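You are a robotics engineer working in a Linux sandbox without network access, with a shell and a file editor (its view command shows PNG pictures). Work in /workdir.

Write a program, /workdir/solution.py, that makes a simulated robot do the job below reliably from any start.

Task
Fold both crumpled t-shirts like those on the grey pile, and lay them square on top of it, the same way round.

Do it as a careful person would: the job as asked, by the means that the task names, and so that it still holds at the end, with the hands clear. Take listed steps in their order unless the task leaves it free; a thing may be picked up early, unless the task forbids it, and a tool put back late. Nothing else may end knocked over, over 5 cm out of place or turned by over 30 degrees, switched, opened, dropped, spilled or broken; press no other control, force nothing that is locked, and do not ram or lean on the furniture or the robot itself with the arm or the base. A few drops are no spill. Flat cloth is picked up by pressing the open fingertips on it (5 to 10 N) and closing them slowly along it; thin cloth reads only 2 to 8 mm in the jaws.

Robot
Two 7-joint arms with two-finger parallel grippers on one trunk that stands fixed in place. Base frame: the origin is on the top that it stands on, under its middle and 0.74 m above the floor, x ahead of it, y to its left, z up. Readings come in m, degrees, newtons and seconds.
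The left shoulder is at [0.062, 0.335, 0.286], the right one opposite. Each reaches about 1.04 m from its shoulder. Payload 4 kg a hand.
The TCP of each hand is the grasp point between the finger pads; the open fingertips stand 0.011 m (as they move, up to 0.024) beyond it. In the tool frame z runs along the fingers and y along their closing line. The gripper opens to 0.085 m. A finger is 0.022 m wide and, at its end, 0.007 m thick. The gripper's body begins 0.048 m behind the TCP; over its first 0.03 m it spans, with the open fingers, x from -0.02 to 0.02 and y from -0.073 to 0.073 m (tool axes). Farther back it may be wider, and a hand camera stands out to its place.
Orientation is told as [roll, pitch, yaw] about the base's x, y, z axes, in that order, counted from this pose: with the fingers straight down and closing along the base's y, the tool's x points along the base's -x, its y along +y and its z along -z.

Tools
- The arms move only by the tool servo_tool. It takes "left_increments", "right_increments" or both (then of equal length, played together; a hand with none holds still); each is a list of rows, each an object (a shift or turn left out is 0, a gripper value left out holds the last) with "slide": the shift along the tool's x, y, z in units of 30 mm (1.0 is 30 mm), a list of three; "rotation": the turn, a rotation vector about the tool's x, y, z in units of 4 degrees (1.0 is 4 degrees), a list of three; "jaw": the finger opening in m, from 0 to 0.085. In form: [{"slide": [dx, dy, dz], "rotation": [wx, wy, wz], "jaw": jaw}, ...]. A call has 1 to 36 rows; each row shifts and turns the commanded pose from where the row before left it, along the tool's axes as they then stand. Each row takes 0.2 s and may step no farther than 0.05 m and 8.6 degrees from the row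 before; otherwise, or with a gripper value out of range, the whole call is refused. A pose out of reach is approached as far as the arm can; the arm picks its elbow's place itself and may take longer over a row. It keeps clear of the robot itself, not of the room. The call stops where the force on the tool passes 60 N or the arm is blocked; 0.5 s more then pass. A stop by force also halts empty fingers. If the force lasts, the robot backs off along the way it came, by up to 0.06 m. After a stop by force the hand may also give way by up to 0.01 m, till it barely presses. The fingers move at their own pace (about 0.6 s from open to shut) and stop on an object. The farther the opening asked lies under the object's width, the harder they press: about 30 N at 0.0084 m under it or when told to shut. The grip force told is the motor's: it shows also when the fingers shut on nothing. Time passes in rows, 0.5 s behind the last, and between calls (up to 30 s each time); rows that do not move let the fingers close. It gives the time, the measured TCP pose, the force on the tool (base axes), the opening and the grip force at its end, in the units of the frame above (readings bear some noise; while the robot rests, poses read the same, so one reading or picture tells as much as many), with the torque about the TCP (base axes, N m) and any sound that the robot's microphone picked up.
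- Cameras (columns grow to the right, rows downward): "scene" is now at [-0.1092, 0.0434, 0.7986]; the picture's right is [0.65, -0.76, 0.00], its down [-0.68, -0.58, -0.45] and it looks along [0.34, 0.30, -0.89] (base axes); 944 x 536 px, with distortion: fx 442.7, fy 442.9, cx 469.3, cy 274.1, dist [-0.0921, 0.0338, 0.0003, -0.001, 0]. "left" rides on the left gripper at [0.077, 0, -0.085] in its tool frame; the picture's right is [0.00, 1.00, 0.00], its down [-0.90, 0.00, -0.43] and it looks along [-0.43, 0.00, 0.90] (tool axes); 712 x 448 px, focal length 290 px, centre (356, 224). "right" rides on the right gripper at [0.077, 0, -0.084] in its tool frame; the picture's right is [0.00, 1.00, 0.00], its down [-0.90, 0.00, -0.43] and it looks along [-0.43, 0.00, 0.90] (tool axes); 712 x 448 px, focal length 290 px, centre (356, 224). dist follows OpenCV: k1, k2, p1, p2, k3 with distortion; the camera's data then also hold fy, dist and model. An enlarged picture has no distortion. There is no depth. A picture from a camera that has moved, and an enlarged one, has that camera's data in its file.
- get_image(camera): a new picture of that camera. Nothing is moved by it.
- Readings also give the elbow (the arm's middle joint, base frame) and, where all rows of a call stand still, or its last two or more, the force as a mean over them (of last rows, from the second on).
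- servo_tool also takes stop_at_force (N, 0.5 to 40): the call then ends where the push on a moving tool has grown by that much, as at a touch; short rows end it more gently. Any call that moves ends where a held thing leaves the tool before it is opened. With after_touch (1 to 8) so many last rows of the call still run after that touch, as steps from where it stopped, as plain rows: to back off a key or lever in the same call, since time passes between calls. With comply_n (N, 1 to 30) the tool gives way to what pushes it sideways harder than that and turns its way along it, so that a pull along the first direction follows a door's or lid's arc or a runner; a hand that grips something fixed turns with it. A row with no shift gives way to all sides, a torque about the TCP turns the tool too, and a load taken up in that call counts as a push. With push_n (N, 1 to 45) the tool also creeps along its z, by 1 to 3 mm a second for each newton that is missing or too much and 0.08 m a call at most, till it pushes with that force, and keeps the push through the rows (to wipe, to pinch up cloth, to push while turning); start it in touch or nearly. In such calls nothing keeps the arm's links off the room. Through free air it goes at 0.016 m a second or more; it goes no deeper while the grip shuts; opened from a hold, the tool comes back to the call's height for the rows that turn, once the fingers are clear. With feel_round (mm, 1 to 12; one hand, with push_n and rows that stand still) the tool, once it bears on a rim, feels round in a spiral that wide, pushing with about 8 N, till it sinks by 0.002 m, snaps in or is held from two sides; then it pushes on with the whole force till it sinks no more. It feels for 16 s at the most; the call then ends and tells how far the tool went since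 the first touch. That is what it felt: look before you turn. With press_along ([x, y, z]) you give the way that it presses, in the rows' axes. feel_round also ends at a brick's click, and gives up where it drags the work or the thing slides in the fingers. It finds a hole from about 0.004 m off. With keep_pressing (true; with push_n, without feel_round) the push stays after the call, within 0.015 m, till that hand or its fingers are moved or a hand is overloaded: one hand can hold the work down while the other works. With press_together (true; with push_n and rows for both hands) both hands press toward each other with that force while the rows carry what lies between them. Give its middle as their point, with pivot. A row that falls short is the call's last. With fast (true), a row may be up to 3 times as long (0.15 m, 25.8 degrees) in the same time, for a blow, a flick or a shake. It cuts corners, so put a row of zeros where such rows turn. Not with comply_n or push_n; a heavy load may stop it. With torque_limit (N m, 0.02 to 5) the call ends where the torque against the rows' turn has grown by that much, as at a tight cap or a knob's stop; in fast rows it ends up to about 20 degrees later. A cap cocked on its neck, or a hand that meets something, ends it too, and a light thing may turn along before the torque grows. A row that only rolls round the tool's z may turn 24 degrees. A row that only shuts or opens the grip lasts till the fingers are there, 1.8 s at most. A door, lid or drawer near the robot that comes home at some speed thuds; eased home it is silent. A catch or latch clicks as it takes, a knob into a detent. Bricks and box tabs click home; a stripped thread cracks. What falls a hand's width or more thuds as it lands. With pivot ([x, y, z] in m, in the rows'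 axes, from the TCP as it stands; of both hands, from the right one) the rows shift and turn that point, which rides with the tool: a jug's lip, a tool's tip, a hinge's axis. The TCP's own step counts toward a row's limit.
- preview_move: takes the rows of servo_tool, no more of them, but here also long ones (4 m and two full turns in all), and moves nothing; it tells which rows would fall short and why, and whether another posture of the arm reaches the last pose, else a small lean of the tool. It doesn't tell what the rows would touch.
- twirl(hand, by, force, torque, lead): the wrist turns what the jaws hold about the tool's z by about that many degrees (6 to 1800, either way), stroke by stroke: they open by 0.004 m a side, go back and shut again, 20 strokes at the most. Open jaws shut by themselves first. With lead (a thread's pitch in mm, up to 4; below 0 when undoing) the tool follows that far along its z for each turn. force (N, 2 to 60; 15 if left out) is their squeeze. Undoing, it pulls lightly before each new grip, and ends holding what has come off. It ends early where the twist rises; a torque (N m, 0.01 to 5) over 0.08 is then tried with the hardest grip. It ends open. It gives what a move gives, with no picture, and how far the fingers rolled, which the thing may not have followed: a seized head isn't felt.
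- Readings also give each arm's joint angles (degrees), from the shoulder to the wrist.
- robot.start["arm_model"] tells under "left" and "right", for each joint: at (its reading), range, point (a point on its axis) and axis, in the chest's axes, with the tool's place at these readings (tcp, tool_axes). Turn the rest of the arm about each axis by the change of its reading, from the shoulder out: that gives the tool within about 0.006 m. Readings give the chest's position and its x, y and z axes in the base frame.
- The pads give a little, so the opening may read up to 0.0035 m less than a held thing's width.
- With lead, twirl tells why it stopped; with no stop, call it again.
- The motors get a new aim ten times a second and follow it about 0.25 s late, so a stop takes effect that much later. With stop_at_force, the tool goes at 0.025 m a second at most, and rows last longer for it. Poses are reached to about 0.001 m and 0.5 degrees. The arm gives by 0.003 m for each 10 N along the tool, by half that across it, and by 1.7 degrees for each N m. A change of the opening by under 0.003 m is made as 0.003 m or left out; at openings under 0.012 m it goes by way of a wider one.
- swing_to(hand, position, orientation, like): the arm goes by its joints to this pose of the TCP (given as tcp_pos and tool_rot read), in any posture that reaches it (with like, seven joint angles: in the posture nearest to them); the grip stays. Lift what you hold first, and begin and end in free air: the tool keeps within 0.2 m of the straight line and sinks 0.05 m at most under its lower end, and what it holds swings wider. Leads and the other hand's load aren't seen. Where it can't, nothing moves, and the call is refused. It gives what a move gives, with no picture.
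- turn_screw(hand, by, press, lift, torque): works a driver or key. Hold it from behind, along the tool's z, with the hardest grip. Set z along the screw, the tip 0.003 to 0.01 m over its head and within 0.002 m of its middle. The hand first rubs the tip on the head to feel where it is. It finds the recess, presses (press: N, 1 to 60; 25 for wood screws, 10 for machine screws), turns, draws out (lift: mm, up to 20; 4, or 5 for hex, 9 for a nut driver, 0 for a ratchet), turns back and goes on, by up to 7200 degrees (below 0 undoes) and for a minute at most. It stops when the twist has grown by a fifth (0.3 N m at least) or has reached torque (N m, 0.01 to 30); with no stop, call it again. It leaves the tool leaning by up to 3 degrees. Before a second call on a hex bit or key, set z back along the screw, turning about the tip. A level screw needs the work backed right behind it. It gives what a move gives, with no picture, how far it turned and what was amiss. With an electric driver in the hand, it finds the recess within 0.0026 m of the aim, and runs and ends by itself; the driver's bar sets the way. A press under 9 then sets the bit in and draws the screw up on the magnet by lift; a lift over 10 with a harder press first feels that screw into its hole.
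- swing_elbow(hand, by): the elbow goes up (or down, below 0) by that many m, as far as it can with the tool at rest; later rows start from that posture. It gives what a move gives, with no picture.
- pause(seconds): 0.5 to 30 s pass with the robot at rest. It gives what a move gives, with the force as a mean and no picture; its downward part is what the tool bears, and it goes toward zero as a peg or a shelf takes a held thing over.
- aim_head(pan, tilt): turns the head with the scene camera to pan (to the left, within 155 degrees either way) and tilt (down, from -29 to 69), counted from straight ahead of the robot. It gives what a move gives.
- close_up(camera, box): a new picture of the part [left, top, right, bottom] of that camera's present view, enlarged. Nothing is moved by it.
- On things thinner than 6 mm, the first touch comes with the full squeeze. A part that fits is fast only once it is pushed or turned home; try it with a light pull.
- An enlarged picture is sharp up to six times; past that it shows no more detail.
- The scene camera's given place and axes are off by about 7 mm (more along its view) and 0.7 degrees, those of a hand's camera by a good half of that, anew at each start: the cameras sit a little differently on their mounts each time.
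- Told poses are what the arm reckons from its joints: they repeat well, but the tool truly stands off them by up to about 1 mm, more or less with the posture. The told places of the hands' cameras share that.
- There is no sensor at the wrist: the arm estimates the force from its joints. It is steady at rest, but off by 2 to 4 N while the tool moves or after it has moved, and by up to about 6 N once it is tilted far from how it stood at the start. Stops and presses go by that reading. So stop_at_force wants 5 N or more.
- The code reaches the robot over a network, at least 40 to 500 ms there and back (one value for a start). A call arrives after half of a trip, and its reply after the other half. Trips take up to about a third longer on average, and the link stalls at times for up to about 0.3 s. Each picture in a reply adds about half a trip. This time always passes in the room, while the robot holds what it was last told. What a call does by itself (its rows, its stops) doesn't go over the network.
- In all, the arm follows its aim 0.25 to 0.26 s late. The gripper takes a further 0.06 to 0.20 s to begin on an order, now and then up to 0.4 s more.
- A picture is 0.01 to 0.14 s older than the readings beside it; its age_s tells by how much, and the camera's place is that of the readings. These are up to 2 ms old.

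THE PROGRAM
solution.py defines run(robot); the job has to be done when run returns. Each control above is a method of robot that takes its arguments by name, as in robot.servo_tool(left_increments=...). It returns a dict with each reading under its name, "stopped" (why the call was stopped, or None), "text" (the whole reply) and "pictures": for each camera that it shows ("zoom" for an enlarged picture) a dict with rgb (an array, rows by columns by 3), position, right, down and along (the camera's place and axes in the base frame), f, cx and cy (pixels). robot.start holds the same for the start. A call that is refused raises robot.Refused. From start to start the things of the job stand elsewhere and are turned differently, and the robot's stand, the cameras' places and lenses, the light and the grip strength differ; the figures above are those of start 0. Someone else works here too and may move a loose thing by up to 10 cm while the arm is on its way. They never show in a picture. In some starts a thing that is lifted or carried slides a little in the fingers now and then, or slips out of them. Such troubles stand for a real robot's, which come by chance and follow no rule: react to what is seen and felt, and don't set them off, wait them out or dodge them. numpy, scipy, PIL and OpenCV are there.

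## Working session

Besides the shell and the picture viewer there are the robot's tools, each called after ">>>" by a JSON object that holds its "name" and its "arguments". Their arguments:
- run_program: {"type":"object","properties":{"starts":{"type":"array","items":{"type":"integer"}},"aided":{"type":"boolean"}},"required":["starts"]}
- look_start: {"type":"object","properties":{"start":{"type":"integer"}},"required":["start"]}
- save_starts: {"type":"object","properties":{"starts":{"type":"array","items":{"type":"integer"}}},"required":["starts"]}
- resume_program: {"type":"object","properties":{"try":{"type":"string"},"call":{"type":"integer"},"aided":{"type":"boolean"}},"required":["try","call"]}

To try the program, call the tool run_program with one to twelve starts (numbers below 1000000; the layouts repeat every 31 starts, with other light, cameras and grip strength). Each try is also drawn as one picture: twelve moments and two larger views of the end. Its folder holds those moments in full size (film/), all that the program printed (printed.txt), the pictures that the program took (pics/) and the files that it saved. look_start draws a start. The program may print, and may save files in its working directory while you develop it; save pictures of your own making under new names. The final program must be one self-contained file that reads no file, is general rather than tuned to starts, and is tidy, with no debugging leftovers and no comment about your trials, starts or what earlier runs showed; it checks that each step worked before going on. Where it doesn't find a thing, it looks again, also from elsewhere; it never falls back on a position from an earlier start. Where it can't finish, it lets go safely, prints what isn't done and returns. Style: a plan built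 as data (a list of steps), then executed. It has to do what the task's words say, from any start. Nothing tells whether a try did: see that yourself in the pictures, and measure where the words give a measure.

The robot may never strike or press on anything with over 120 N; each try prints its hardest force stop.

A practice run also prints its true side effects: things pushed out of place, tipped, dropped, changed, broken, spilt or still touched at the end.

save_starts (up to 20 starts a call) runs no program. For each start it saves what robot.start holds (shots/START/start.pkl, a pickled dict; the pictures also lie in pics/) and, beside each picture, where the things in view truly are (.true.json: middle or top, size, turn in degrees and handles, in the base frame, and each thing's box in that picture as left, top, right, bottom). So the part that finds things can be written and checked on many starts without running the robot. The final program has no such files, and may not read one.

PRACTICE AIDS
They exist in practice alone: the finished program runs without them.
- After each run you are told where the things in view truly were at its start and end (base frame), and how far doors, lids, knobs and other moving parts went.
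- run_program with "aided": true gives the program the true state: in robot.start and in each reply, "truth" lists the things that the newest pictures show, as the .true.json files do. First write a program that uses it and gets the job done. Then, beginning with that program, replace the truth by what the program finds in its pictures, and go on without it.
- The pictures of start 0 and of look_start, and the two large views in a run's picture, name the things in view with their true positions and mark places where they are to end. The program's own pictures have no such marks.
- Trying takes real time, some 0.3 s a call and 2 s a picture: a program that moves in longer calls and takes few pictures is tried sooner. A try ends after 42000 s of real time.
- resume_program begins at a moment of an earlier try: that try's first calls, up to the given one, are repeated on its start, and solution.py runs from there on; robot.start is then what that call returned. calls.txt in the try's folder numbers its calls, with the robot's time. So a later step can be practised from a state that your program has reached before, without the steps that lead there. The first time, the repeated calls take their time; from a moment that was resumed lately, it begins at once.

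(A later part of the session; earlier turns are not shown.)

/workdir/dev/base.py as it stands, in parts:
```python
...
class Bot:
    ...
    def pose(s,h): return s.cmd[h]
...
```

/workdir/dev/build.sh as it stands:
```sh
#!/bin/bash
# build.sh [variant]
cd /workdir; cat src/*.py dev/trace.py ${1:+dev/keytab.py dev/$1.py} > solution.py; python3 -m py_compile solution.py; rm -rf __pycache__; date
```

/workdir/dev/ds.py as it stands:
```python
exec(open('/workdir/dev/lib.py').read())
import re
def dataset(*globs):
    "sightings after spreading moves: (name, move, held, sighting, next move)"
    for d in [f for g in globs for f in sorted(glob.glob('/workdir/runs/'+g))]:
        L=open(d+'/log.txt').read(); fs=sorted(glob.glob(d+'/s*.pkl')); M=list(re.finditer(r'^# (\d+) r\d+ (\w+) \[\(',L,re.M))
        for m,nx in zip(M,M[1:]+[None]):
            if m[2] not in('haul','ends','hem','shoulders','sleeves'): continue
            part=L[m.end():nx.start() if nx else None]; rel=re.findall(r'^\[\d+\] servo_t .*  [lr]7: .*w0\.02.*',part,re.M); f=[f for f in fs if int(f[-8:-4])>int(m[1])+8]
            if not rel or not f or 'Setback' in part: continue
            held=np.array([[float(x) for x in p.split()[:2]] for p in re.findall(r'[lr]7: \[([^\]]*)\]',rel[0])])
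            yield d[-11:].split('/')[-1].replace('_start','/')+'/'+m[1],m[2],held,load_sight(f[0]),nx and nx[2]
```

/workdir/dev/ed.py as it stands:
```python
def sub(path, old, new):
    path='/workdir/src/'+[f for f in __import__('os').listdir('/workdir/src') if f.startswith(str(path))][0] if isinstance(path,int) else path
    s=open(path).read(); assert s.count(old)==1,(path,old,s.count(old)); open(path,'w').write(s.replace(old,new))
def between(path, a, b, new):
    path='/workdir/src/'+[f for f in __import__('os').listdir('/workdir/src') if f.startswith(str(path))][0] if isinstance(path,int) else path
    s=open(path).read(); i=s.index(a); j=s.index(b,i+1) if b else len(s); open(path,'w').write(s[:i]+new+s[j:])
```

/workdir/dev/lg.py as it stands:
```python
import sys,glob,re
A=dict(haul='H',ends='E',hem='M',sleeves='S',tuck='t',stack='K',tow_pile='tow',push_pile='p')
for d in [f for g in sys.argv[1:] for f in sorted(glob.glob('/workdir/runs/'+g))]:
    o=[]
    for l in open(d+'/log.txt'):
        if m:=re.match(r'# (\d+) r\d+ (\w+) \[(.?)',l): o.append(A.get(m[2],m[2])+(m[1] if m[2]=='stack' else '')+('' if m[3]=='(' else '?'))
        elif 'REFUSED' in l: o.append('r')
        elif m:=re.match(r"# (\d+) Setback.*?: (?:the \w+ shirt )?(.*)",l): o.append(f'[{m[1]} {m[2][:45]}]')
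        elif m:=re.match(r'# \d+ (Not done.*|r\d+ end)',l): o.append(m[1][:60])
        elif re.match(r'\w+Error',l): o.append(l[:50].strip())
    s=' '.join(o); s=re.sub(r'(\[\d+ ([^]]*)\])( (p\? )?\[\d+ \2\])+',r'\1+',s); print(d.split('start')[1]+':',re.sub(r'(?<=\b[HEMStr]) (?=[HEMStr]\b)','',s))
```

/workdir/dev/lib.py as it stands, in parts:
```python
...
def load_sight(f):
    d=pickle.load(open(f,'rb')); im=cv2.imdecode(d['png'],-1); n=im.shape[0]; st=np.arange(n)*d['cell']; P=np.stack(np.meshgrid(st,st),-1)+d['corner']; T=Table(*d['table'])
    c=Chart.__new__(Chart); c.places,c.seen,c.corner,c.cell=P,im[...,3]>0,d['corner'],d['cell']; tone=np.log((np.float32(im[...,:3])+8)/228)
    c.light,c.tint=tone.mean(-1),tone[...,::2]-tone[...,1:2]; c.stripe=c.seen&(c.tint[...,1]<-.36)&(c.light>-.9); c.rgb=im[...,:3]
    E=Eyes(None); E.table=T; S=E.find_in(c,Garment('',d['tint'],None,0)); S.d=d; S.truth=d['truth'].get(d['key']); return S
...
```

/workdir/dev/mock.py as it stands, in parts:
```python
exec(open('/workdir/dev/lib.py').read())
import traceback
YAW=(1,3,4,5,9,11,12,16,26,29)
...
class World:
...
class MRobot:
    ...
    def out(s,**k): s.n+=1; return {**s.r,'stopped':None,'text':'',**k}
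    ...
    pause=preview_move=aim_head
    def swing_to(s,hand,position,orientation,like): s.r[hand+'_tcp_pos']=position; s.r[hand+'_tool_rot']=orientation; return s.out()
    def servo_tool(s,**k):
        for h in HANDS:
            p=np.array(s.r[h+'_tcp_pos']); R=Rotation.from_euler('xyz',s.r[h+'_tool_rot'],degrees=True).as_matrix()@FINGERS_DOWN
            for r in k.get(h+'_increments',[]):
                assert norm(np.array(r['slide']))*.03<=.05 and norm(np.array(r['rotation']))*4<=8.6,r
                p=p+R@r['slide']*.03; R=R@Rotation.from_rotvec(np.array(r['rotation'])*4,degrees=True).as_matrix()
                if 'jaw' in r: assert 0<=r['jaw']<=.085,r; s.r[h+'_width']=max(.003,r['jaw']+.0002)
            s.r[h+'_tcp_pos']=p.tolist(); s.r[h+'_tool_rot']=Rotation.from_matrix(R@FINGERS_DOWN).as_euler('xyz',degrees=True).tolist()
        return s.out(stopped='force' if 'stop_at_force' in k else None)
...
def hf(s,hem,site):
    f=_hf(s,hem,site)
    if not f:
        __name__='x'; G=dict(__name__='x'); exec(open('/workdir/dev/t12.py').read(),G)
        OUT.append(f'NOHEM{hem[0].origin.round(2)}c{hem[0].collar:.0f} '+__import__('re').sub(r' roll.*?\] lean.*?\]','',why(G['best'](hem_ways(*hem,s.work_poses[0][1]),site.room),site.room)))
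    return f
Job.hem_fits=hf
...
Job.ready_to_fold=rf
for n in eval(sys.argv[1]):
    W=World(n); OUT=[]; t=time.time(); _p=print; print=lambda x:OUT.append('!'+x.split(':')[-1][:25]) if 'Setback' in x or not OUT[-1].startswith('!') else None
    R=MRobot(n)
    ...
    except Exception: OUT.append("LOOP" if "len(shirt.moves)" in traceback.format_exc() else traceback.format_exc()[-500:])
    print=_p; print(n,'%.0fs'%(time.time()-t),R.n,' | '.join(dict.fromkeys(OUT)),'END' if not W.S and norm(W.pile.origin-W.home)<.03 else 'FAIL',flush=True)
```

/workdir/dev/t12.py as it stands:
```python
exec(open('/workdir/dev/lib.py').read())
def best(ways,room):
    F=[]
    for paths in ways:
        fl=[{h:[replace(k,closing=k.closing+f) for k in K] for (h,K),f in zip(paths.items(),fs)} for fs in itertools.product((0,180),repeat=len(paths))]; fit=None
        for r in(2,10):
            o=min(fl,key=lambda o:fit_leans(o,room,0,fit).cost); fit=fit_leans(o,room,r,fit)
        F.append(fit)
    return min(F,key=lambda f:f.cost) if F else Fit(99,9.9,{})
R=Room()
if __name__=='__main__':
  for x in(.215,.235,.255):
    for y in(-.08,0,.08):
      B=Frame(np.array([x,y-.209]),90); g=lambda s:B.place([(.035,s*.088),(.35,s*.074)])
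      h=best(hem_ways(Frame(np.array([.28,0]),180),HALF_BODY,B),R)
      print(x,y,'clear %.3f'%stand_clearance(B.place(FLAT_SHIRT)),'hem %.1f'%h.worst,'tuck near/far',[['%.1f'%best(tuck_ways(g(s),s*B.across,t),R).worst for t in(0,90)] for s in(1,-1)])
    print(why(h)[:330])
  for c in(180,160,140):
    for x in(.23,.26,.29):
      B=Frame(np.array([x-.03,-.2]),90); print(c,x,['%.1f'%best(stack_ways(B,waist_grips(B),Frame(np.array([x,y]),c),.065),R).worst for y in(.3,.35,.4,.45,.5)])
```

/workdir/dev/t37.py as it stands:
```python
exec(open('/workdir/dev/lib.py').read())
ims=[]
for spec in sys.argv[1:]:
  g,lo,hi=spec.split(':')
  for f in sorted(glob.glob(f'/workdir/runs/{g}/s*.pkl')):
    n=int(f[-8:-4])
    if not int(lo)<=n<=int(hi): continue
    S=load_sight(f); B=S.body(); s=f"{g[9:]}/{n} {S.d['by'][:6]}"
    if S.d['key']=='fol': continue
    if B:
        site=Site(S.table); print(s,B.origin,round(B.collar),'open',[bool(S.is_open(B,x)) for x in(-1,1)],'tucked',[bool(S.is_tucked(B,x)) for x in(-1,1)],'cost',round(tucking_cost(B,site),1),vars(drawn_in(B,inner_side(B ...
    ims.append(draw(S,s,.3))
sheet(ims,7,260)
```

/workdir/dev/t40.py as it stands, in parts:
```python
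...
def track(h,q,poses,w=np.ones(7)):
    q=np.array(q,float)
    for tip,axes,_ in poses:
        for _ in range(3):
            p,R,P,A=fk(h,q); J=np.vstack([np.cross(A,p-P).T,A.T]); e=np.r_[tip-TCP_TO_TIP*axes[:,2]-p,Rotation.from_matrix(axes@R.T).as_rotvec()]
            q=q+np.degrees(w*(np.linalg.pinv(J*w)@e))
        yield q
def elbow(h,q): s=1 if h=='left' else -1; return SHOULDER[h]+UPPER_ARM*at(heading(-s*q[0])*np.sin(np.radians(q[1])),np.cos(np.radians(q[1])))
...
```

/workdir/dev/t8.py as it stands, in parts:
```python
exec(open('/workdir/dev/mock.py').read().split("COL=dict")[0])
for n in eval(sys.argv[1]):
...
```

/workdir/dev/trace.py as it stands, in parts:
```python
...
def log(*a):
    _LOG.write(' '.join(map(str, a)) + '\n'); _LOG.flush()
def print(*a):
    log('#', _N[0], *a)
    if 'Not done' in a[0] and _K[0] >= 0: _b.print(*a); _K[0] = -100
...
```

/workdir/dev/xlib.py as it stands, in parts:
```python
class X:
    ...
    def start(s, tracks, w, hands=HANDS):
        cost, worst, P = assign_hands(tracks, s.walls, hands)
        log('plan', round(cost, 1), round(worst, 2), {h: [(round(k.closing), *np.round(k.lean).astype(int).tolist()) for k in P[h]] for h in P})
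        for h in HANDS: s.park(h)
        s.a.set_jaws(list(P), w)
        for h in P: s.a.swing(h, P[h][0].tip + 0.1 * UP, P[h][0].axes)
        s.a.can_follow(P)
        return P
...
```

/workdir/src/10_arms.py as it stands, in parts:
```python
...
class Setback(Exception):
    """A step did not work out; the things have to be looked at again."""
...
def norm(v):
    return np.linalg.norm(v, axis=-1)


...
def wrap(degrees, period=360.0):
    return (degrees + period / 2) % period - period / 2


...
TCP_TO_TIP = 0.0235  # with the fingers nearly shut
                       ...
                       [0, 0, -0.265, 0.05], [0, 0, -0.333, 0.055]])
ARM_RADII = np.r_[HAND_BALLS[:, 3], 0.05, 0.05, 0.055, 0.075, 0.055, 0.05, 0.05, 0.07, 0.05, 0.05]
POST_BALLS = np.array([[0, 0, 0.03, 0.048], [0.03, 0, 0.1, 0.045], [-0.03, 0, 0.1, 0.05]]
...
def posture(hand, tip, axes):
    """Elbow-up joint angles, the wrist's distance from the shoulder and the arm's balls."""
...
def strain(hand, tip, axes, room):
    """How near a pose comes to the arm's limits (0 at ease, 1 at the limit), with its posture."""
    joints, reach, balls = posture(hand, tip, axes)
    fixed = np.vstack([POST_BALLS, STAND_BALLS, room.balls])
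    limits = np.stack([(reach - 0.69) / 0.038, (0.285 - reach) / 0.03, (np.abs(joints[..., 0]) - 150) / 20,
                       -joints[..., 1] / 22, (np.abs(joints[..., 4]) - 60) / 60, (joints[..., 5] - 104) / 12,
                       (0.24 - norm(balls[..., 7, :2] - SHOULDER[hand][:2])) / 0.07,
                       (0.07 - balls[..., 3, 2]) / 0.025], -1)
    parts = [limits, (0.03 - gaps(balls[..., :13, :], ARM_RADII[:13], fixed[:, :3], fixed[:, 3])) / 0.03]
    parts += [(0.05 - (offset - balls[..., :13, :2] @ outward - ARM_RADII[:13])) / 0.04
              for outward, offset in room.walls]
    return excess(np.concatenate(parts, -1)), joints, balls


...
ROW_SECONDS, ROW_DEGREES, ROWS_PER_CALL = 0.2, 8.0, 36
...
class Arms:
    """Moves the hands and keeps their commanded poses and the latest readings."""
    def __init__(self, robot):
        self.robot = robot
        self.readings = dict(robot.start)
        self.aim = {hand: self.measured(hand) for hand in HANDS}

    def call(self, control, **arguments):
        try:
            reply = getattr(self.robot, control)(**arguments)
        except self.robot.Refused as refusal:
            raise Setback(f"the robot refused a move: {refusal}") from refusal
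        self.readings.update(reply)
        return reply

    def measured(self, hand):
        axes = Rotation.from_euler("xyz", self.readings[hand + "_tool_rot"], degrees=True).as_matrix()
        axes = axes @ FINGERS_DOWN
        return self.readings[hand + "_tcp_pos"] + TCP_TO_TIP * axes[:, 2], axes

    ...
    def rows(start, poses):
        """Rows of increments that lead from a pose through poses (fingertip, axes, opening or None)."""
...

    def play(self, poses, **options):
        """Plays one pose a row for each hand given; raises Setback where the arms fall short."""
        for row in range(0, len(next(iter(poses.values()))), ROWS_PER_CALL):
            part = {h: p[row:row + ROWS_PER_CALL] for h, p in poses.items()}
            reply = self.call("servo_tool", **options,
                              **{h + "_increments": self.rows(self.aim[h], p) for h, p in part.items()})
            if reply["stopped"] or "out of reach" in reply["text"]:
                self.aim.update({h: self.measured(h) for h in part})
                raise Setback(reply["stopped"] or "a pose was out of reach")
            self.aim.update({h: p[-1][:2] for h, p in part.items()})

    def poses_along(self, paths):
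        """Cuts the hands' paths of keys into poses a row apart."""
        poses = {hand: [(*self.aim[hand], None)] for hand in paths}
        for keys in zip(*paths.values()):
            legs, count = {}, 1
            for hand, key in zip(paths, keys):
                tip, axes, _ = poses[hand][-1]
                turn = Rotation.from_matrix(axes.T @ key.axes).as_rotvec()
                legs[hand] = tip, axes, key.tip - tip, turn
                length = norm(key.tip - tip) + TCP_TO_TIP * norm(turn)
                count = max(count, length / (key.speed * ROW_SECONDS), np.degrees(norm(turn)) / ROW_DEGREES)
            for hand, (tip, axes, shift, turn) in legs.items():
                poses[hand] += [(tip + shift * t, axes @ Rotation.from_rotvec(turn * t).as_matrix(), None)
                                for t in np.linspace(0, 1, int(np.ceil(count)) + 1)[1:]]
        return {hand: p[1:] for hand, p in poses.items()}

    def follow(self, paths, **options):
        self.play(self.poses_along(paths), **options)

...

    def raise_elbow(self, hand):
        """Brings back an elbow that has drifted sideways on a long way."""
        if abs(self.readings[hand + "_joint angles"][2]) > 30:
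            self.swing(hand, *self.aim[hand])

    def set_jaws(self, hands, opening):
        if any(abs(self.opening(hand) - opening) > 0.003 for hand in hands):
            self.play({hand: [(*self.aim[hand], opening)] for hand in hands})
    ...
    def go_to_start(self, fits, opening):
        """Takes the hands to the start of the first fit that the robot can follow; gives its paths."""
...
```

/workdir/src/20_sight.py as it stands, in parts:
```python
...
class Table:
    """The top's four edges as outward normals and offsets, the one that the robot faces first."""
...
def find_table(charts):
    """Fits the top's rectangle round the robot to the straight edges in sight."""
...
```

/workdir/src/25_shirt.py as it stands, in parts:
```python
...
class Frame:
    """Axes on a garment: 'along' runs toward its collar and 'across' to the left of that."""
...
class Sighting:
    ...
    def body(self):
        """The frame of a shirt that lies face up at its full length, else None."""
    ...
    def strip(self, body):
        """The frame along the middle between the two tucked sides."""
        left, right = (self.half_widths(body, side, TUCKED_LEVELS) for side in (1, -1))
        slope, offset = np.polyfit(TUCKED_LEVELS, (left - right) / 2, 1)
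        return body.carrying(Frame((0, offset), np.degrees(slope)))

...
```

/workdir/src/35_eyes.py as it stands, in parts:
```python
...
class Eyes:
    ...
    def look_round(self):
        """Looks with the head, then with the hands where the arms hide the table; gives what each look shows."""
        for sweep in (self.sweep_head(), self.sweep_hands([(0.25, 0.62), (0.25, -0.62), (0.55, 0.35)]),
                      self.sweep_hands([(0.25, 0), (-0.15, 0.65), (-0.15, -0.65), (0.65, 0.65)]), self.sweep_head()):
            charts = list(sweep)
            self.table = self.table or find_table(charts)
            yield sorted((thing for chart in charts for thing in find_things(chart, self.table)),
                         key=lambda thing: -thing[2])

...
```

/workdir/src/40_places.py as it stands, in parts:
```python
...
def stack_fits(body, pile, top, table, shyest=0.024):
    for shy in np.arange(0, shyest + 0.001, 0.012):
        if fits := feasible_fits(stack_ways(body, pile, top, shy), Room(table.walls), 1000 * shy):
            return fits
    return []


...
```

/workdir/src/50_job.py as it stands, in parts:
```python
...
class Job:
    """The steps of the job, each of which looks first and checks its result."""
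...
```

```bash
cd /workdir && cat dev/ed.py dev/mocks.sh && cat > /tmp/e1.py <<'EOF'
exec(open('dev/ed.py').read())
sub(10,'''        self.robot = robot
        self.readings = dict(robot.start)''','''        self.robot, self.walls = robot, []
        self.readings = dict(robot.start)''')
between(10,'    def play(self, poses, **options):','    def poses_along(self, paths):','''    def rows_before_drift(self, hand, poses):
        """An elbow drifts sideways as its arm turns: after how many of the poses that matters, near a wall."""
        tips, axes = (np.array([pose[i] for pose in [self.aim[hand]] + poses]) for i in (0, 1))
        joints, _, balls = posture(hand, tips, axes)
        near_wall = np.any([offset - balls[:, ELBOW, :2] @ outward < 0.2 for outward, offset in self.walls], 0)
        return min(np.flatnonzero(near_wall & (np.abs(wrap(joints[:, 0] - joints[0, 0])) > 20)), default=np.inf)

    def play(self, poses, **options):
        """Plays one pose a row for each hand given; raises Setback where the arms fall short."""
        while any(poses.values()):
            drifts = {hand: self.rows_before_drift(hand, poses[hand]) for hand in poses}
            count = min(ROWS_PER_CALL, *drifts.values())
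            part, poses = ({h: p[rows] for h, p in poses.items()} for rows in (slice(count), slice(count, None)))
            reply = self.call("servo_tool", **options,
                              **{h + "_increments": self.rows(self.aim[h], p) for h, p in part.items()})
            if reply["stopped"] or "out of reach" in reply["text"]:
                self.aim.update({h: self.measured(h) for h in part})
                raise Setback(reply["stopped"] or "a pose was out of reach")
            self.aim.update({h: p[-1][:2] for h, p in part.items()})
            for hand in part:
                if drifts[hand] == count:
                    self.call("swing_elbow", hand=hand, by=0.1)

''')
sub(10,'''ARM_RADII = np.r_''','''CAMERA, WRIST, ELBOW = 3, 7, 11
ARM_RADII = np.r_''')
sub(10,"balls[..., 7, :2]","balls[..., WRIST, :2]")
sub(10,"balls[..., 3, 2]","balls[..., CAMERA, 2]")
sub(35,'''            self.table = self.table or find_table(charts)
''','''            self.table = self.table or find_table(charts)
            self.arms.walls = self.table.walls
''')
EOF
python3 /tmp/e1.py; sed -n 305,335p src/10_arms.py; cat dev/keytab.py | head -5 | cut -c1-200; ls runs/041_start123/*.pkl | tr '\n' ' ' | sed 's/runs.041_start123.//g'
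```

```text
def sub(path, old, new):
    path='/workdir/src/'+[f for f in __import__('os').listdir('/workdir/src') if f.startswith(str(path))][0] if isinstance(path,int) else path
    s=open(path).read(); assert s.count(old)==1,(path,old,s.count(old)); open(path,'w').write(s.replace(old,new))
def between(path, a, b, new):
    path='/workdir/src/'+[f for f in __import__('os').listdir('/workdir/src') if f.startswith(str(path))][0] if isinstance(path,int) else path
    s=open(path).read(); i=s.index(a); j=s.index(b,i+1) if b else len(s); open(path,'w').write(s[:i]+new+s[j:])
#!/bin/bash
export OMP_NUM_THREADS=1; cd /workdir
python3 dev/mock.py $1 $3 > /tmp/m1.txt 2>&1 & python3 dev/mock.py $2 $3 > /tmp/m2.txt 2>&1; wait
cat /tmp/m1.txt /tmp/m2.txt | sed 's/| tuck [^|]*//g;s/| hem [^|]*//g;s/| tow [^|]*//g;s/| stac [^|]*//g;s/haul [^|]*| //g'
        return self.aim[hand][0]

    def opening(self, hand):
        return self.readings[hand + "_width"]

    def holds(self, hand):
        return THINNEST_GRIP < self.opening(hand) < THICKEST_GRIP

    def key(self, hand):
        """The hand's commanded pose as a key."""
        tip, axes = self.aim[hand]
        lean = -unit(axes[:2, 2]) * np.degrees(np.arccos(min(-axes[2, 2], 1)))
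        upright = tool_axes(90, lean).T @ axes
        return Key(tip, bearing(FINGERS_DOWN @ upright[:, 1]), lean=lean, firm=1)

    @staticmethod
    def rows(start, poses):
        """Rows of increments that lead from a pose through poses (fingertip, axes, opening or None)."""
        (tip, axes), rows = start, []
        for next_tip, next_axes, jaw in poses:
            shift = next_tip - tip - TCP_TO_TIP * (next_axes[:, 2] - axes[:, 2])
            turn = Rotation.from_matrix(axes.T @ next_axes).as_rotvec(degrees=True)
            rows.append({"slide": (axes.T @ shift / 0.03).tolist(), "rotation": (turn / 4).tolist()})
            if jaw is not None:
                rows[-1]["jaw"] = float(jaw)
            tip, axes = next_tip, next_axes
        return rows

    def rows_before_drift(self, hand, poses):
        """An elbow drifts sideways as its arm turns: after how many of the poses that matters, near a wall."""
        tips, axes = (np.array([pose[i] for pose in [self.aim[hand]] + poses]) for i in (0, 1))
KEYS= {(385.7, 469.3, 274.1): 3, (405.6, 469.3, 274.1): 54, (485.1, 469.3, 274.1): 23, (455.2, 469.3, 274.1): 8, (441.6, 469.3, 274.1): 5, (405.5, 469.3, 274.1): 17, (378.7, 469.3, 274.1): 147, (459.5
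def start_no(robot):
    p=robot.start['pictures']['scene']; return KEYS.get((p['f'],p['cx'],p['cy']))
s0013.pkl s0016.pkl s0032.pkl s0034.pkl s0037.pkl s0053.pkl s0071.pkl s0092.pkl s0095.pkl s0115.pkl s0131.pkl s0135.pkl s0137.pkl s0140.pkl s0143.pkl s0160.pkl s0162.pkl s0177.pkl s0195.pkl s0214.pkl s0233.pkl s0252.pkl s0254.pkl s0274.pkl s0290.pkl s0294.pkl s0296.pkl s0299.pkl s0302.pkl s0337.pkl s0341.pkl s0355.pkl s0371.pkl s0391.pkl s0411.pkl s0431.pkl s0447.pkl s0467.pkl s0485.pkl s0506.pkl s0509.pkl s0529.pkl s0545.pkl s0549.pkl s0551.pkl s0554.pkl s0557.pkl s0590.pkl s0594.pkl s0612.pkl s0632.pkl s0646.pkl s0664.pkl s0684.pkl s0703.pkl s0705.pkl s0725.pkl s0741.pkl s0745.pkl s0747.pkl s0750.pkl s0753.pkl s0788.pkl s0792.pkl s0806.pkl s0822.pkl s0840.pkl s0858.pkl s0878.pkl 
```

```bash
cd /workdir && export OMP_NUM_THREADS=1 && cat > /tmp/g.py <<'EOF'
exec(open('/workdir/dev/lib.py').read())
S=load_sight('/workdir/runs/041_start123/s0299.pkl'); B=S.strip(S.body()); G=load_sight('/workdir/runs/041_start123/s0302.pkl').d['truth']['fol']
open('/workdir/dev/v9.py','w').write(f'''
def variant(robot):
    job = Job(robot); T = job.eyes.table = Table(np.array({S.table.normals.tolist()}), np.array({S.table.offsets.tolist()})); job.arms.walls = T.walls
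    f = stack_fits(Frame(np.array({B.origin.tolist()}), {B.collar}), Frame(np.array({G['centre'][:2]}), {G['yaw']+90}), .065, T)[0]
    f.paths = {{h: k[:1] + k[3:-4] for h, k in f.paths.items()}}
    p = job.arms.go_to_start([f], .008)
    job.arms.follow({{h: k[1:] for h, k in p.items()}})
    o = job.arms.call('swing_elbow', hand='left', by=.1); _b.print(o['text'][:400])
''')
print(S.table.offsets)
EOF
python3 /tmp/g.py; dev/build.sh v9
```

```text
[0.471 0.44  0.32  1.16 ]
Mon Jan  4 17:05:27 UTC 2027
```

>>> {"name": "run_program", "arguments": {"starts": [123], "aided": true}}

```text
start 123: the program ran to its end; ended at 48 s after 16 calls; force stops 0; side effects: none; picture: runs/042_start123/film.png
truly, at the start (base frame, m): red t-shirt middle [0.216, -0.677, 0.026], its own corners (two of the hem, then the upper outer ends) [[0.197, -0.678, 0.001], [0.251, -0.718, 0.001], [0.285, -0.743, 0.005], [0.127, -0.634, 0.001]], the middle of its top edge [0.261, -0.783, 0.001], 24% lying open; teal t-shirt middle [0.285, -0.055, 0.026], its own corners (two of the hem, then the upper outer ends) [[0.297, -0.07, 0.001], [0.297, -0.003, 0.001], [0.296, 0.039, 0.005], [0.305, -0.152, 0.001]], the middle of its top edge [0.343, 0.044, 0.001], 24% lying open
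truly, at the end (base frame, m): red t-shirt middle [0.216, -0.677, 0.026], its own corners (two of the hem, then the upper outer ends) [[0.197, -0.678, 0.001], [0.251, -0.718, 0.001], [0.285, -0.743, 0.005], [0.127, -0.634, 0.001]], the middle of its top edge [0.261, -0.783, 0.001], 24% lying open; teal t-shirt middle [0.285, -0.055, 0.026], its own corners (two of the hem, then the upper outer ends) [[0.297, -0.07, 0.001], [0.297, -0.003, 0.001], [0.296, 0.039, 0.005], [0.305, -0.152, 0.001]], the middle of its top edge [0.343, 0.044, 0.001], 24% lying open; folded grey t-shirt middle [0.279, 0.225, 0.031], turned 91.0 degrees; folded grey t-shirt middle [0.28, 0.233, 0.01], turned 89.0 degrees
clock: 48.1
left_tcp_pos: [0.1546, 0.2904, 0.3139]
left_tool_rot: [30.5, 17.0, 93.8]
left_contact_force: [-0.7, 1.3, -2.5]
left_moment: [-0.46, 0.2, 0.08]
left_width: 0.0084
left_grasp_force: 0.1
left_joint angles: [23.2, -6.2, 31.4, 121.0, -9.6, 96.4, 99.8]
left_elbow: [0.0239, 0.3522, 0.7041]
left hand out of reach, approached as far as the arm can: row 1
right_tcp_pos: [0.1429, 0.1766, 0.3157]
```

```bash
cd /workdir && cut -c1-250 runs/042*/log.txt
```

```text
# 0 r0 variant [('lr', 19.1, 0.7)]
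[1] swing_t r5/5 t8.1  l0: [0.5  0.33 0.3 ] F[-2  2  0] w0.0853 q[ 0 18  0 82  0 80  0]
[2] swing_t r5/10 t17.0  r0: [ 0.5   -0.33   0.301] F[0 0 1] w0.0853 q[-1 18 -1 82  0 80  0]
[3] servo_t r1/12 t19.0  l1: [0.5  0.33 0.3 ] F[-1  2  0] w0.0084 q[ 0 18  0 82  0 80  0] r1: [ 0.5  -0.33  0.3 ] F[0 0 1] w0.0084 q[-1 18 -1 82  0 80  0]
[4] swing_t r3/15 t24.2  l0: [ 0.261 -0.123  0.159] F[-1  0  0] w0.0084 q[ 78  26   0 103  28  45 -82]
[5] swing_t r2/17 t26.9  r0: [ 0.341 -0.146  0.158] F[ 0  0 -1] w0.0084 q[ 20  26   0 104 -14  69 -30]
[6] preview r0/17 tNone 
[7] servo_t r2/19 t30.0  l8: [ 0.234 -0.05   0.334] F[ 1  0 -1] w0.0084 q[ 65  -6   8 111 -14  48 -22] r8: [ 0.316 -0.095  0.334] F[-1 -1 -1] w0.0084 q[ 19  12  -1  90 -23  92 -47]
[8] swing_e r1/20 t31.3  l0: [ 0.234 -0.05   0.334] F[ 1  0 -1] w0.0084 q[ 65  -6   8 111 -14  49 -22]
#    !! left hand out of reach, approached as far as the arm can row 1
[9] servo_t r1/21 t33.0  l3: [0.212 0.02  0.334] F[ 1  0 -2] w0.0084 q[ 70 -10  31 115 -28  63  12] r3: [ 0.284 -0.042  0.334] F[-2  0 -2] w0.0084 q[ 26   9  -3  94 -25  85 -66]
[10] swing_e r1/22 t34.3  l0: [0.212 0.02  0.334] F[ 1  0 -3] w0.0084 q[ 70 -10  30 115 -28  63  12]
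#    !! left hand out of reach, approached as far as the arm can row 1
[11] servo_t r2/23 t36.8  l4: [0.189 0.111 0.334] F[ 1  1 -1] w0.0084 q[ 70 -17  48 120 -28  76  41] r4: [0.238 0.031 0.334] F[ 0 -1 -2] w0.0084 q[ 36   6  -7  97 -27  74 -93]
[12] swing_e r1/24 t38.4  l0: [0.189 0.111 0.334] F[-1  1 -4] w0.0084 q[ 60 -14  41 120 -30  78  46]
#    !! left hand out of reach, approached as far as the arm can row 1
[13] servo_t r1/26 t40.7  l7: [0.143 0.283 0.334] F[ 1  1 -2] w0.0084 q[ 63 -18  58 116  -7 102  82] r7: [0.141 0.187 0.334] F[ 0 -1 -1] w0.0084 q[  61   11  -14   92  -11   53 -161]
[14] swing_e r1/27 t43.3  l0: [0.143 0.283 0.334] F[ 1  2 -2] w0.0084 q[ 24  -8  31 115 -10 104  97]
#    !! left hand out of reach, approached as far as the arm can row 1
[15] servo_t r2/30 t46.8  l9: [0.143 0.284 0.295] F[-1  1 -2] w0.0084 q[ 23  -6  31 121 -10  96 100] r9: [0.141 0.187 0.295] F[-2  1 -1] w0.0084 q[  62   12  -14   98  -11   46 -160]
[16] swing_e r1/30 t48.1  l0: [0.143 0.284 0.295] F[-1  1 -2] w0.0084 q[ 23  -6  31 121 -10  96 100]
#    !! left hand out of reach, approached as far as the arm can row 1
# 16 r30 end
```

```bash
cd /workdir && cat >> dev/v9.py <<'EOF'
_c1 = Arms.call
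def _c2(self, control, **k):
    if control == 'swing_elbow':
        for by in {123: (0.3, 0.3), 30: (0.01, 0.01, 0.005), 61: (0.1, 0.1)}[ST[0]]:
            try: o = _c1(self, control, hand=k['hand'], by=by); log('   by', by, o['left_elbow'])
            except Setback as e: log(e); o = {'text': ''}
        o['text'] = ''
        return o
    return _c1(self, control, **k)
Arms.call = _c2
ST = [123]; _v = variant
def variant(robot):
    for ST[0] in (123, 30, 61):
        robot.start.update(robot.pause(seconds=.5)); _v(robot)
EOF
dev/build.sh v9
```

```text
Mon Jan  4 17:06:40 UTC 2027
```

>>> {"name": "run_program", "arguments": {"starts": [123], "aided": true}}

```text
start 123: the program ran to its end; ended at 167 s after 69 calls; force stops 0; side effects: none; picture: runs/043_start123/film.png
truly, at the start (base frame, m): red t-shirt middle [0.216, -0.677, 0.026], its own corners (two of the hem, then the upper outer ends) [[0.197, -0.678, 0.001], [0.251, -0.718, 0.001], [0.285, -0.743, 0.005], [0.127, -0.634, 0.001]], the middle of its top edge [0.261, -0.783, 0.001], 24% lying open; teal t-shirt middle [0.285, -0.055, 0.026], its own corners (two of the hem, then the upper outer ends) [[0.297, -0.07, 0.001], [0.297, -0.003, 0.001], [0.296, 0.039, 0.005], [0.305, -0.152, 0.001]], the middle of its top edge [0.343, 0.044, 0.001], 24% lying open
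truly, at the end (base frame, m): red t-shirt middle [0.216, -0.677, 0.026], its own corners (two of the hem, then the upper outer ends) [[0.197, -0.678, 0.001], [0.251, -0.718, 0.001], [0.285, -0.743, 0.005], [0.127, -0.634, 0.001]], the middle of its top edge [0.261, -0.783, 0.001], 24% lying open; teal t-shirt middle [0.285, -0.055, 0.026], its own corners (two of the hem, then the upper outer ends) [[0.297, -0.07, 0.001], [0.297, -0.003, 0.001], [0.296, 0.039, 0.005], [0.305, -0.152, 0.001]], the middle of its top edge [0.343, 0.044, 0.001], 24% lying open; folded grey t-shirt middle [0.279, 0.225, 0.031], turned 91.0 degrees; folded grey t-shirt middle [0.28, 0.233, 0.01], turned 89.0 degrees
```

```bash
cd /workdir && grep -v "swing_t\|!!\|preview" runs/043*/log.txt | sed 's/ r[0-9]*: .*//; s/F\[[^]]*\] w[0-9.]* //; s/^\[[0-9]*\] //; s/ r[0-9]*\/[0-9]* / /' | awk '/^   by/{printf "%s", $0; next}{printf "\n%s", $0}' | cut -c1-150
```

```text
# 0 r1 variant [('lr', 19.1, 0.7)]
servo_t t20.3  l1: [0.5  0.33 0.3 ] q[ 0 18  0 82  0 80  0]
servo_t t31.6  l8: [ 0.235 -0.05   0.335] q[ 66  -6   9 110 -14  49 -21]
swing_e t32.9  l0: [ 0.234 -0.05   0.333] q[ 66  -6   9 110 -14  49 -22]   by 0.3 [0.0479, 0.37, 0.705]
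swing_e t34.3  l0: [ 0.234 -0.05   0.334] q[ 66  -6   9 110 -14  49 -22]   by 0.3 [0.0479, 0.37, 0.705]
servo_t t35.9  l3: [0.213 0.02  0.335] q[ 70 -10  30 115 -28  62  12]
swing_e t37.1  l0: [0.212 0.021 0.334] q[ 70 -10  30 115 -28  63  12]   by 0.3 [0.041, 0.4011, 0.6999]
swing_e t38.3  l0: [0.213 0.021 0.334] q[ 70 -10  30 115 -28  63  12]   by 0.3 [0.041, 0.4, 0.6999]
servo_t t40.1  l4: [0.188 0.111 0.334] q[ 70 -17  47 121 -28  76  41]
swing_e t41.7  l0: [0.188 0.111 0.334] q[ 59 -14  40 120 -30  78  46]   by 0.3 [0.0148, 0.417, 0.695]
swing_e t43.8  l0: [0.188 0.111 0.334] q[ 31 -10  19 120 -34  83  53]   by 0.3 [0.001, 0.372, 0.6999]
servo_t t46.9  l7: [0.143 0.284 0.335] q[ 27  -9  34 115 -10 104  96]
swing_e t48.2  l0: [0.143 0.284 0.335] q[ 27  -9  34 115 -10 104  96]   by 0.3 [0.0079, 0.364, 0.7019]
swing_e t49.5  l0: [0.143 0.284 0.335] q[ 27  -9  34 115 -10 104  96]   by 0.3 [0.0079, 0.364, 0.7019]
servo_t t53.1  l9: [0.143 0.283 0.295] q[ 26  -7  34 121  -9  96  99]
swing_e t54.4  l0: [0.143 0.283 0.295] q[ 26  -7  34 121  -9  96  99]   by 0.3 [0.0211, 0.357, 0.7039]
swing_e t55.7  l0: [0.143 0.283 0.295] q[ 26  -7  34 121  -9  96  99]   by 0.3 [0.0211, 0.357, 0.7039]
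# 21 r38 variant [('lr', 19.1, 0.7)]
servo_t t83.8  l8: [ 0.233 -0.05   0.334] q[ 66  -6   8 110 -14  49 -22]
swing_e t85.0  l0: [ 0.233 -0.05   0.334] q[ 66  -6   8 110 -14  49 -22]   by 0.01 [0.048, 0.3688, 0.7051]
swing_e t86.2  l0: [ 0.233 -0.05   0.334] q[ 66  -6   8 110 -14  49 -22]   by 0.01 [0.048, 0.3688, 0.7051]
swing_e t87.5  l0: [ 0.233 -0.05   0.334] q[ 66  -6   8 110 -14  49 -22]   by 0.005 [0.048, 0.3688, 0.7051]
servo_t t89.2  l3: [0.212 0.021 0.334] q[ 70 -11  31 115 -28  62  12]
swing_e t90.5  l0: [0.212 0.02  0.334] q[ 70 -10  31 115 -28  63  12]   by 0.01 [0.0412, 0.4009, 0.7001]
swing_e t91.7  l0: [0.212 0.02  0.334] q[ 70 -10  31 115 -28  63  12]   by 0.01 [0.0412, 0.4009, 0.7001]
swing_e t93.0  l0: [0.212 0.02  0.334] q[ 70 -10  31 115 -28  63  12]   by 0.005 [0.0412, 0.4009, 0.7001]
servo_t t95.5  l4: [0.188 0.111 0.335] q[ 70 -17  47 120 -27  76  41]
swing_e t97.1  l0: [0.188 0.111 0.335] q[ 59 -14  40 120 -30  78  46]   by 0.01 [0.015, 0.4182, 0.695]
swing_e t99.3  l0: [0.188 0.111 0.334] q[ 33 -10  21 120 -34  83  52]   by 0.01 [0.0022, 0.3749, 0.7]
swing_e t100.5  l0: [0.188 0.111 0.334] q[ 34 -10  21 120 -34  83  52]   by 0.005 [0.0022, 0.3749, 0.7]
servo_t t102.9  l7: [0.143 0.284 0.335] q[ 29  -9  36 115 -10 104  96]
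swing_e t104.2  l0: [0.143 0.284 0.335] q[ 29  -9  36 115 -10 104  96]   by 0.01 [0.0089, 0.3662, 0.702]
swing_e t105.5  l0: [0.143 0.284 0.335] q[ 29  -9  36 115 -10 104  96]   by 0.01 [0.0089, 0.3662, 0.702]
swing_e t106.7  l0: [0.143 0.284 0.335] q[ 29  -9  36 115 -10 104  96]   by 0.005 [0.0089, 0.3662, 0.702]
servo_t t110.2  l9: [0.142 0.284 0.295] q[ 29  -7  36 121  -9  96  99]
swing_e t111.5  l0: [0.142 0.284 0.295] q[ 29  -7  36 121  -9  96  99]   by 0.01 [0.0229, 0.358, 0.704]
swing_e t112.7  l0: [0.142 0.284 0.295] q[ 29  -7  36 121  -9  96  99]   by 0.01 [0.0229, 0.358, 0.704]
swing_e t114.0  l0: [0.142 0.284 0.295] q[ 29  -7  36 121  -9  96  99]   by 0.005 [0.0229, 0.358, 0.704]
# 46 r75 variant [('lr', 19.1, 0.7)]
servo_t t142.1  l8: [ 0.233 -0.05   0.334] q[ 60  -6   4 110 -14  49 -21]
swing_e t143.3  l0: [ 0.234 -0.05   0.334] q[ 60  -5   4 110 -14  49 -21]   by 0.1 [0.045, 0.3668, 0.7049]
swing_e t144.7  l0: [ 0.234 -0.05   0.334] q[ 60  -5   4 110 -14  49 -21]   by 0.1 [0.045, 0.3668, 0.7049]
servo_t t146.2  l3: [0.212 0.021 0.335] q[ 70 -10  30 115 -28  63  13]
swing_e t147.6  l0: [0.213 0.021 0.334] q[ 70 -10  30 115 -28  63  13]   by 0.1 [0.041, 0.3993, 0.6999]
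swing_e t148.9  l0: [0.212 0.021 0.334] q[ 70 -10  30 115 -28  63  13]   by 0.1 [0.0409, 0.3999, 0.7]
servo_t t150.7  l4: [0.188 0.111 0.335] q[ 70 -17  47 120 -28  76  41]
swing_e t152.3  l0: [0.188 0.111 0.335] q[ 60 -14  41 120 -30  78  45]   by 0.1 [0.016, 0.4201, 0.6949]
swing_e t154.6  l0: [0.188 0.111 0.335] q[ 34 -10  21 120 -34  83  52]   by 0.1 [0.002, 0.376, 0.7]
servo_t t157.6  l7: [0.143 0.284 0.334] q[ 30  -9  36 115 -10 104  96]
swing_e t158.9  l0: [0.143 0.284 0.334] q[ 30  -9  36 115 -10 104  96]   by 0.1 [0.009, 0.3669, 0.702]
swing_e t160.2  l0: [0.143 0.284 0.334] q[ 30  -9  36 115 -10 104  96]   by 0.1 [0.009, 0.3669, 0.702]
servo_t t163.7  l9: [0.142 0.283 0.294] q[ 30  -7  37 121  -9  96  98]
swing_e t165.1  l0: [0.142 0.283 0.294] q[ 30  -7  37 121  -9  96  98]   by 0.1 [0.0219, 0.3589, 0.704]
swing_e t166.4  l0: [0.142 0.283 0.294] q[ 30  -7  37 121  -9  96  98]   by 0.1 [0.0219, 0.3589, 0.704]
# 66 r108 end
```

```bash
cd /workdir && export OMP_NUM_THREADS=1 && cat > /tmp/e1.py <<'EOF'
exec(open('dev/ed.py').read())
sub(10,'''                    self.call("swing_elbow", hand=hand, by=0.1)
''','''                    self.raise_elbow(hand)
''')
sub(10,'''    def raise_elbow(self, hand):
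        """Brings back an elbow that has drifted sideways on a long way."""
''','''    def untwist(self, hand):
        """Brings back the posture of an arm that has twisted on a long way; the hand strays a little meanwhile."""
''')
sub(50,'raise_elbow','untwist')
sub(10,'''    def play(self, poses, **options):''','''    def raise_elbow(self, hand):
        """Swings an elbow that has drifted back up, with the hand at rest."""
        for _ in range(2):
            if norm(self.readings[hand + "_elbow"] - posture(hand, *self.aim[hand])[2][ELBOW]) > 0.04:
                self.call("swing_elbow", hand=hand, by=0.1)

    def play(self, poses, **options):''')
M='/workdir/dev/mock.py'
sub(M,"exec(open('/workdir/dev/lib.py').read())\nimport traceback","__name__='x'\nexec(open('/workdir/dev/t40.py').read())\nimport traceback")
sub(M,"s.r[hand+'_tool_rot']=orientation; return s.out()","""s.r[hand+'_tool_rot']=orientation; s.setq(hand,like); return s.out()
    def setq(s,h,q):
        s.r[h+'_joint angles']=np.array(q); e=s.r[h+'_elbow']=elbow(h,q); o=(W.table.normals@e[:2]-W.table.offsets)[1:]
        if o.max()>W.over[0]: W.over=(round(o.max(),3),h,int(o.argmax()+1),OUT[-1][:4] if OUT else '')
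    def swing_elbow(s,hand,by):
        J,_,B=posture(hand,*JOB[0].arms.aim[hand]); OUT[-1]+='^'
        if B[11,2]-s.r[hand+'_elbow'][2]>.006: s.setq(hand,J)
        return s.out()""")
sub(M,"                if 'jaw' in r:","                s.setq(h,next(track(h,s.r[h+'_joint angles'],[(p+TCP_TO_TIP*R[:,2],R,None)])))\n                if 'jaw' in r:")
sub(M,"for n in eval(sys.argv[1]):\n    W=World(n);","""_re=Arms.raise_elbow
def re_(s,h): OUT[-1]+='~'+h[0]; _re(s,h)
Arms.raise_elbow=re_
_mp=make_plan; JOB=[0]
def make_plan(j): JOB[0]=j; return _mp(j)
for n in eval(sys.argv[1]):
    W=World(n); W.over=(-9,);""")
sub(M,"' | '.join(dict.fromkeys(OUT)),","' | '.join(dict.fromkeys(o for o in OUT if not os.environ.get('Q') or '~' in o or '!' in o or 'NO' in o or 'Error' in o)),*W.over,")
sub(M,"import traceback","import traceback, os")
EOF
python3 /tmp/e1.py; (Q=1 python3 dev/mock.py 30,27,5,6 > /tmp/m1.txt 2>&1 &  Q=1 python3 dev/mock.py 18,28,1,7 > /tmp/m2.txt 2>&1; wait); cat /tmp/m1.txt /tmp/m2.txt
```

```text
30 64s 252 ends 4/0.2~l g0 r0.28 | slee 16/0.6~l g-47 r0.24 | hem 6/0.5~l~l c255[ 0.3  -0.15] | stac 19/0.6~l~l^^~l^^[0.28 0.22] | ends 5/0.3~l g-0 r0.28 | stac 20/0.6~l~l^^~l^[0.28 0.22] -0.001 left 1 stac END
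27 75s 245 ends 2/0.3~l g0 r0.31 | slee 14/0.8~l g-60 r0.33 | hem 6/0.8~l c270[ 0.35 -0.21] | stac 12/0.5~l~l~l^^[0.33 0.18] | ends 3/0.3~l g-0 r0.31 | stac 12/0.6~l~l~l^^[0.33 0.18] 0.031 left 1 stac END
5 180s 289 haul 6/0.4~l[0.49 0.89][0.08 0.48] | ends 2/0.1~r g-30 r0.31 | slee 8/0.5~r~r~r~r g120 r0.34 | hem 14/0.8~r~r c75[0.32 0.12] | ends 3/0.4~r g-45 r0.31 | tuck 0/0.1~r -0.055 right 3 ends END
6 127s 285  -0.257 right 3 slee END
18 101s 255 ends 2/0.5~l g0 r0.31 | stac 15/0.5~l~l^^~l^^[0.33 0.28] | ends 3/0.5~l g0 r0.31 | stac 16/0.6~l~l^^~l^[0.33 0.28] -0.069 left 1 stac END
28 94s 246 ends 2/0.3~l g0 r0.31 | slee 15/0.6~l g-60 r0.31 | hem 6/0.8~l c270[ 0.35 -0.21] | stac 12/0.6~l~l~l^^[0.33 0.19] | ends 2/0.3~l g-0 r0.31 | stac 13/0.7~l~l^^~l^[0.33 0.19] 0.022 left 1 stac END
1 147s 260  -0.173 left 2 haul END
7 50s 288 ends 12/0.5~r~r g-0 r0.16 | tuck 1/0.1~r | ends 12/0.5~r~r g0 r0.16 -0.091 right 3 stac END
```

```bash
cd /workdir && export OMP_NUM_THREADS=1 && python3 dev/lg.py '041_start130' | cut -c1-1500; python3 dev/t37.py 041_start130:150:190 | cut -c1-250
```

```text
130: HHEMSMtt [183 has a side that does not lie as it should] EHEEMtt tow p r tow K371 HrEHEHEHEM TimeoutError: time limit r13503 end
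130/151 tuck_s [ 0.228 -0.186] 84 open [True, True] tucked [False, False] cost 1.5 {'origin': array([ 0.229, -0.186]), 'collar': np.float64(85.85514710453901)} margin [array([0.054, 0.021]), array([0.219, 0.183])] 0.367
130/167 tuck_s [ 0.216 -0.182] 84 open [True, False] tucked [False, True] cost 1.7 {'origin': array([ 0.216, -0.182]), 'collar': np.float64(83.97085258915494)} margin [array([0.067, 0.032]), array([0.233, 0.193])] 0.367
```

```bash
cd /workdir && export OMP_NUM_THREADS=1 && cat > /tmp/e1.py <<'EOF'
exec(open('dev/ed.py').read())
sub(10,'''        """An elbow drifts sideways as its arm turns: after how many of the poses that matters, near a wall."""''',
'''        """An elbow that leans back drifts as its arm turns: after how many of the poses that matters for a wall."""''')
sub(10,'''        return min(np.flatnonzero(near_wall & (np.abs(wrap(joints[:, 0] - joints[0, 0])) > 20)), default=np.inf)
''','''        drifting = (np.abs(wrap(joints[:, 0] - joints[0, 0])) > 18) & (joints[:, 1] < 0)
        return min(np.flatnonzero(near_wall & drifting), default=np.inf)
''')
EOF
python3 /tmp/e1.py; (Q=1 python3 dev/mock.py 30,27,5 > /tmp/m1.txt 2>&1 &  Q=1 python3 dev/mock.py 18,28,2,7 > /tmp/m2.txt 2>&1; wait); cat /tmp/m1.txt /tmp/m2.txt
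```

```text
30 67s 248 stac 19/0.6~l~l~l^^~l^[0.28 0.22] | stac 20/0.6~l~l~l^~l[0.28 0.22] -0.005 left 1 stac END
27 80s 246 slee 14/0.8~l g-60 r0.33 | stac 12/0.5~l~l~l^^~l^[0.33 0.18] | stac 12/0.6~l~l~l^^~l^[0.33 0.18] 0.031 left 1 stac END
5 177s 283 ends 2/0.1~r g-30 r0.31 | slee 8/0.5~r g120 r0.34 | ends 3/0.4~r g-45 r0.31 -0.055 right 3 ends END
18 107s 255 stac 15/0.5~l~l~l^^~l^[0.33 0.28] | ends 3/0.5~l g0 r0.31 | stac 16/0.6~l~l~l^^~l^[0.33 0.28] -0.065 left 1 stac END
28 98s 246 slee 15/0.6~l g-60 r0.31 | stac 12/0.6~l~l~l^^~l^[0.33 0.19] | stac 13/0.7~l~l^^~l^^[0.33 0.19] 0.04 left 1 stac END
2 78s 250  -0.261 left 1 stac END
7 53s 282  -0.091 right 3 stac END
```

```bash
cd /workdir && export OMP_NUM_THREADS=1 && cat dev/seq.py | head -20; python3 dev/seq.py 6 250 041_start130:130:275 041_start130:385:560; grep "^# [0-9]* r" runs/041_start130/log.txt | awk '{printf "%s:%s:%s ", $2,$3,$4}'
```

```text
exec(open('/workdir/dev/ds.py').read())
# seq.py cols w glob from to : sightings after spreading moves with held (green) and next grips (magenta)
cols,W=int(sys.argv[1]),int(sys.argv[2]); ims=[]
for spec in sys.argv[3:]:
    g,*r=spec.split(':'); lo,hi=map(int,r) if r else (0,9999)
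    for name,mv,held,S,nx in dataset(g):
        n=int(name.split('/')[-1])
        if not lo<=n<=hi: continue
        d=glob.glob('/workdir/runs/'+g.split('_')[0].rstrip('*')+'_start'+name.split('/')[-2])[0]; L=open(d+'/log.txt').read()
        part=L[re.search(r'^# %d r\d+ '%n,L,re.M).end():]; m=re.search(r'^# \d+ r\d+ \w+ \[\(',part,re.M)
        c=S.chart; P=lambda p:tuple(np.round(c.cells(p)).astype(int).tolist()); c.rgb=np.ascontiguousarray(c.rgb); ws=''
        for h in held: cv2.circle(c.rgb,P(h),5,(0,255,0),1)
        if m and (pl:=re.search(r'^\[\d+\] servo_t .*  [lr]14: .*',part[m.end():],re.M)):
            for p,w in re.findall(r'[lr]14: \[([^\]]*)\] F\[[^\]]*\] w(\S+)',pl[0]):
                cv2.drawMarker(c.rgb,P([float(x) for x in p.split()[:2]]),(255,255,0),0,12,2); ws+=' %.0f'%(float(w)*1000)
        ims.append(draw(S,name.split('/',1)[1]+' '+mv[:3]+ws,.3))
print(len(ims)); sheet(ims,cols,W)
13
34:r263:haul 53:r909:haul 71:r1753:ends 89:r2546:hem 110:r3315:sleeves 128:r4846:hem 151:r5834:tuck 167:r6266:tuck 193:r6999:ends 211:r7398:haul 228:r7713:ends 250:r8307:ends 274:r8804:hem 297:r9382:tuck 313:r9752:tuck 335:r10172:tow_pile 347:r10391:push_pile 355:r10525:tow_pile 371:r10734:stack 392:r11342:haul 410:r11851:ends 428:r12105:haul 444:r12263:ends 462:r12521:haul 479:r12700:ends 497:r12879:haul 514:r13055:ends 536:r13271:hem 548:r13503:end 
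```

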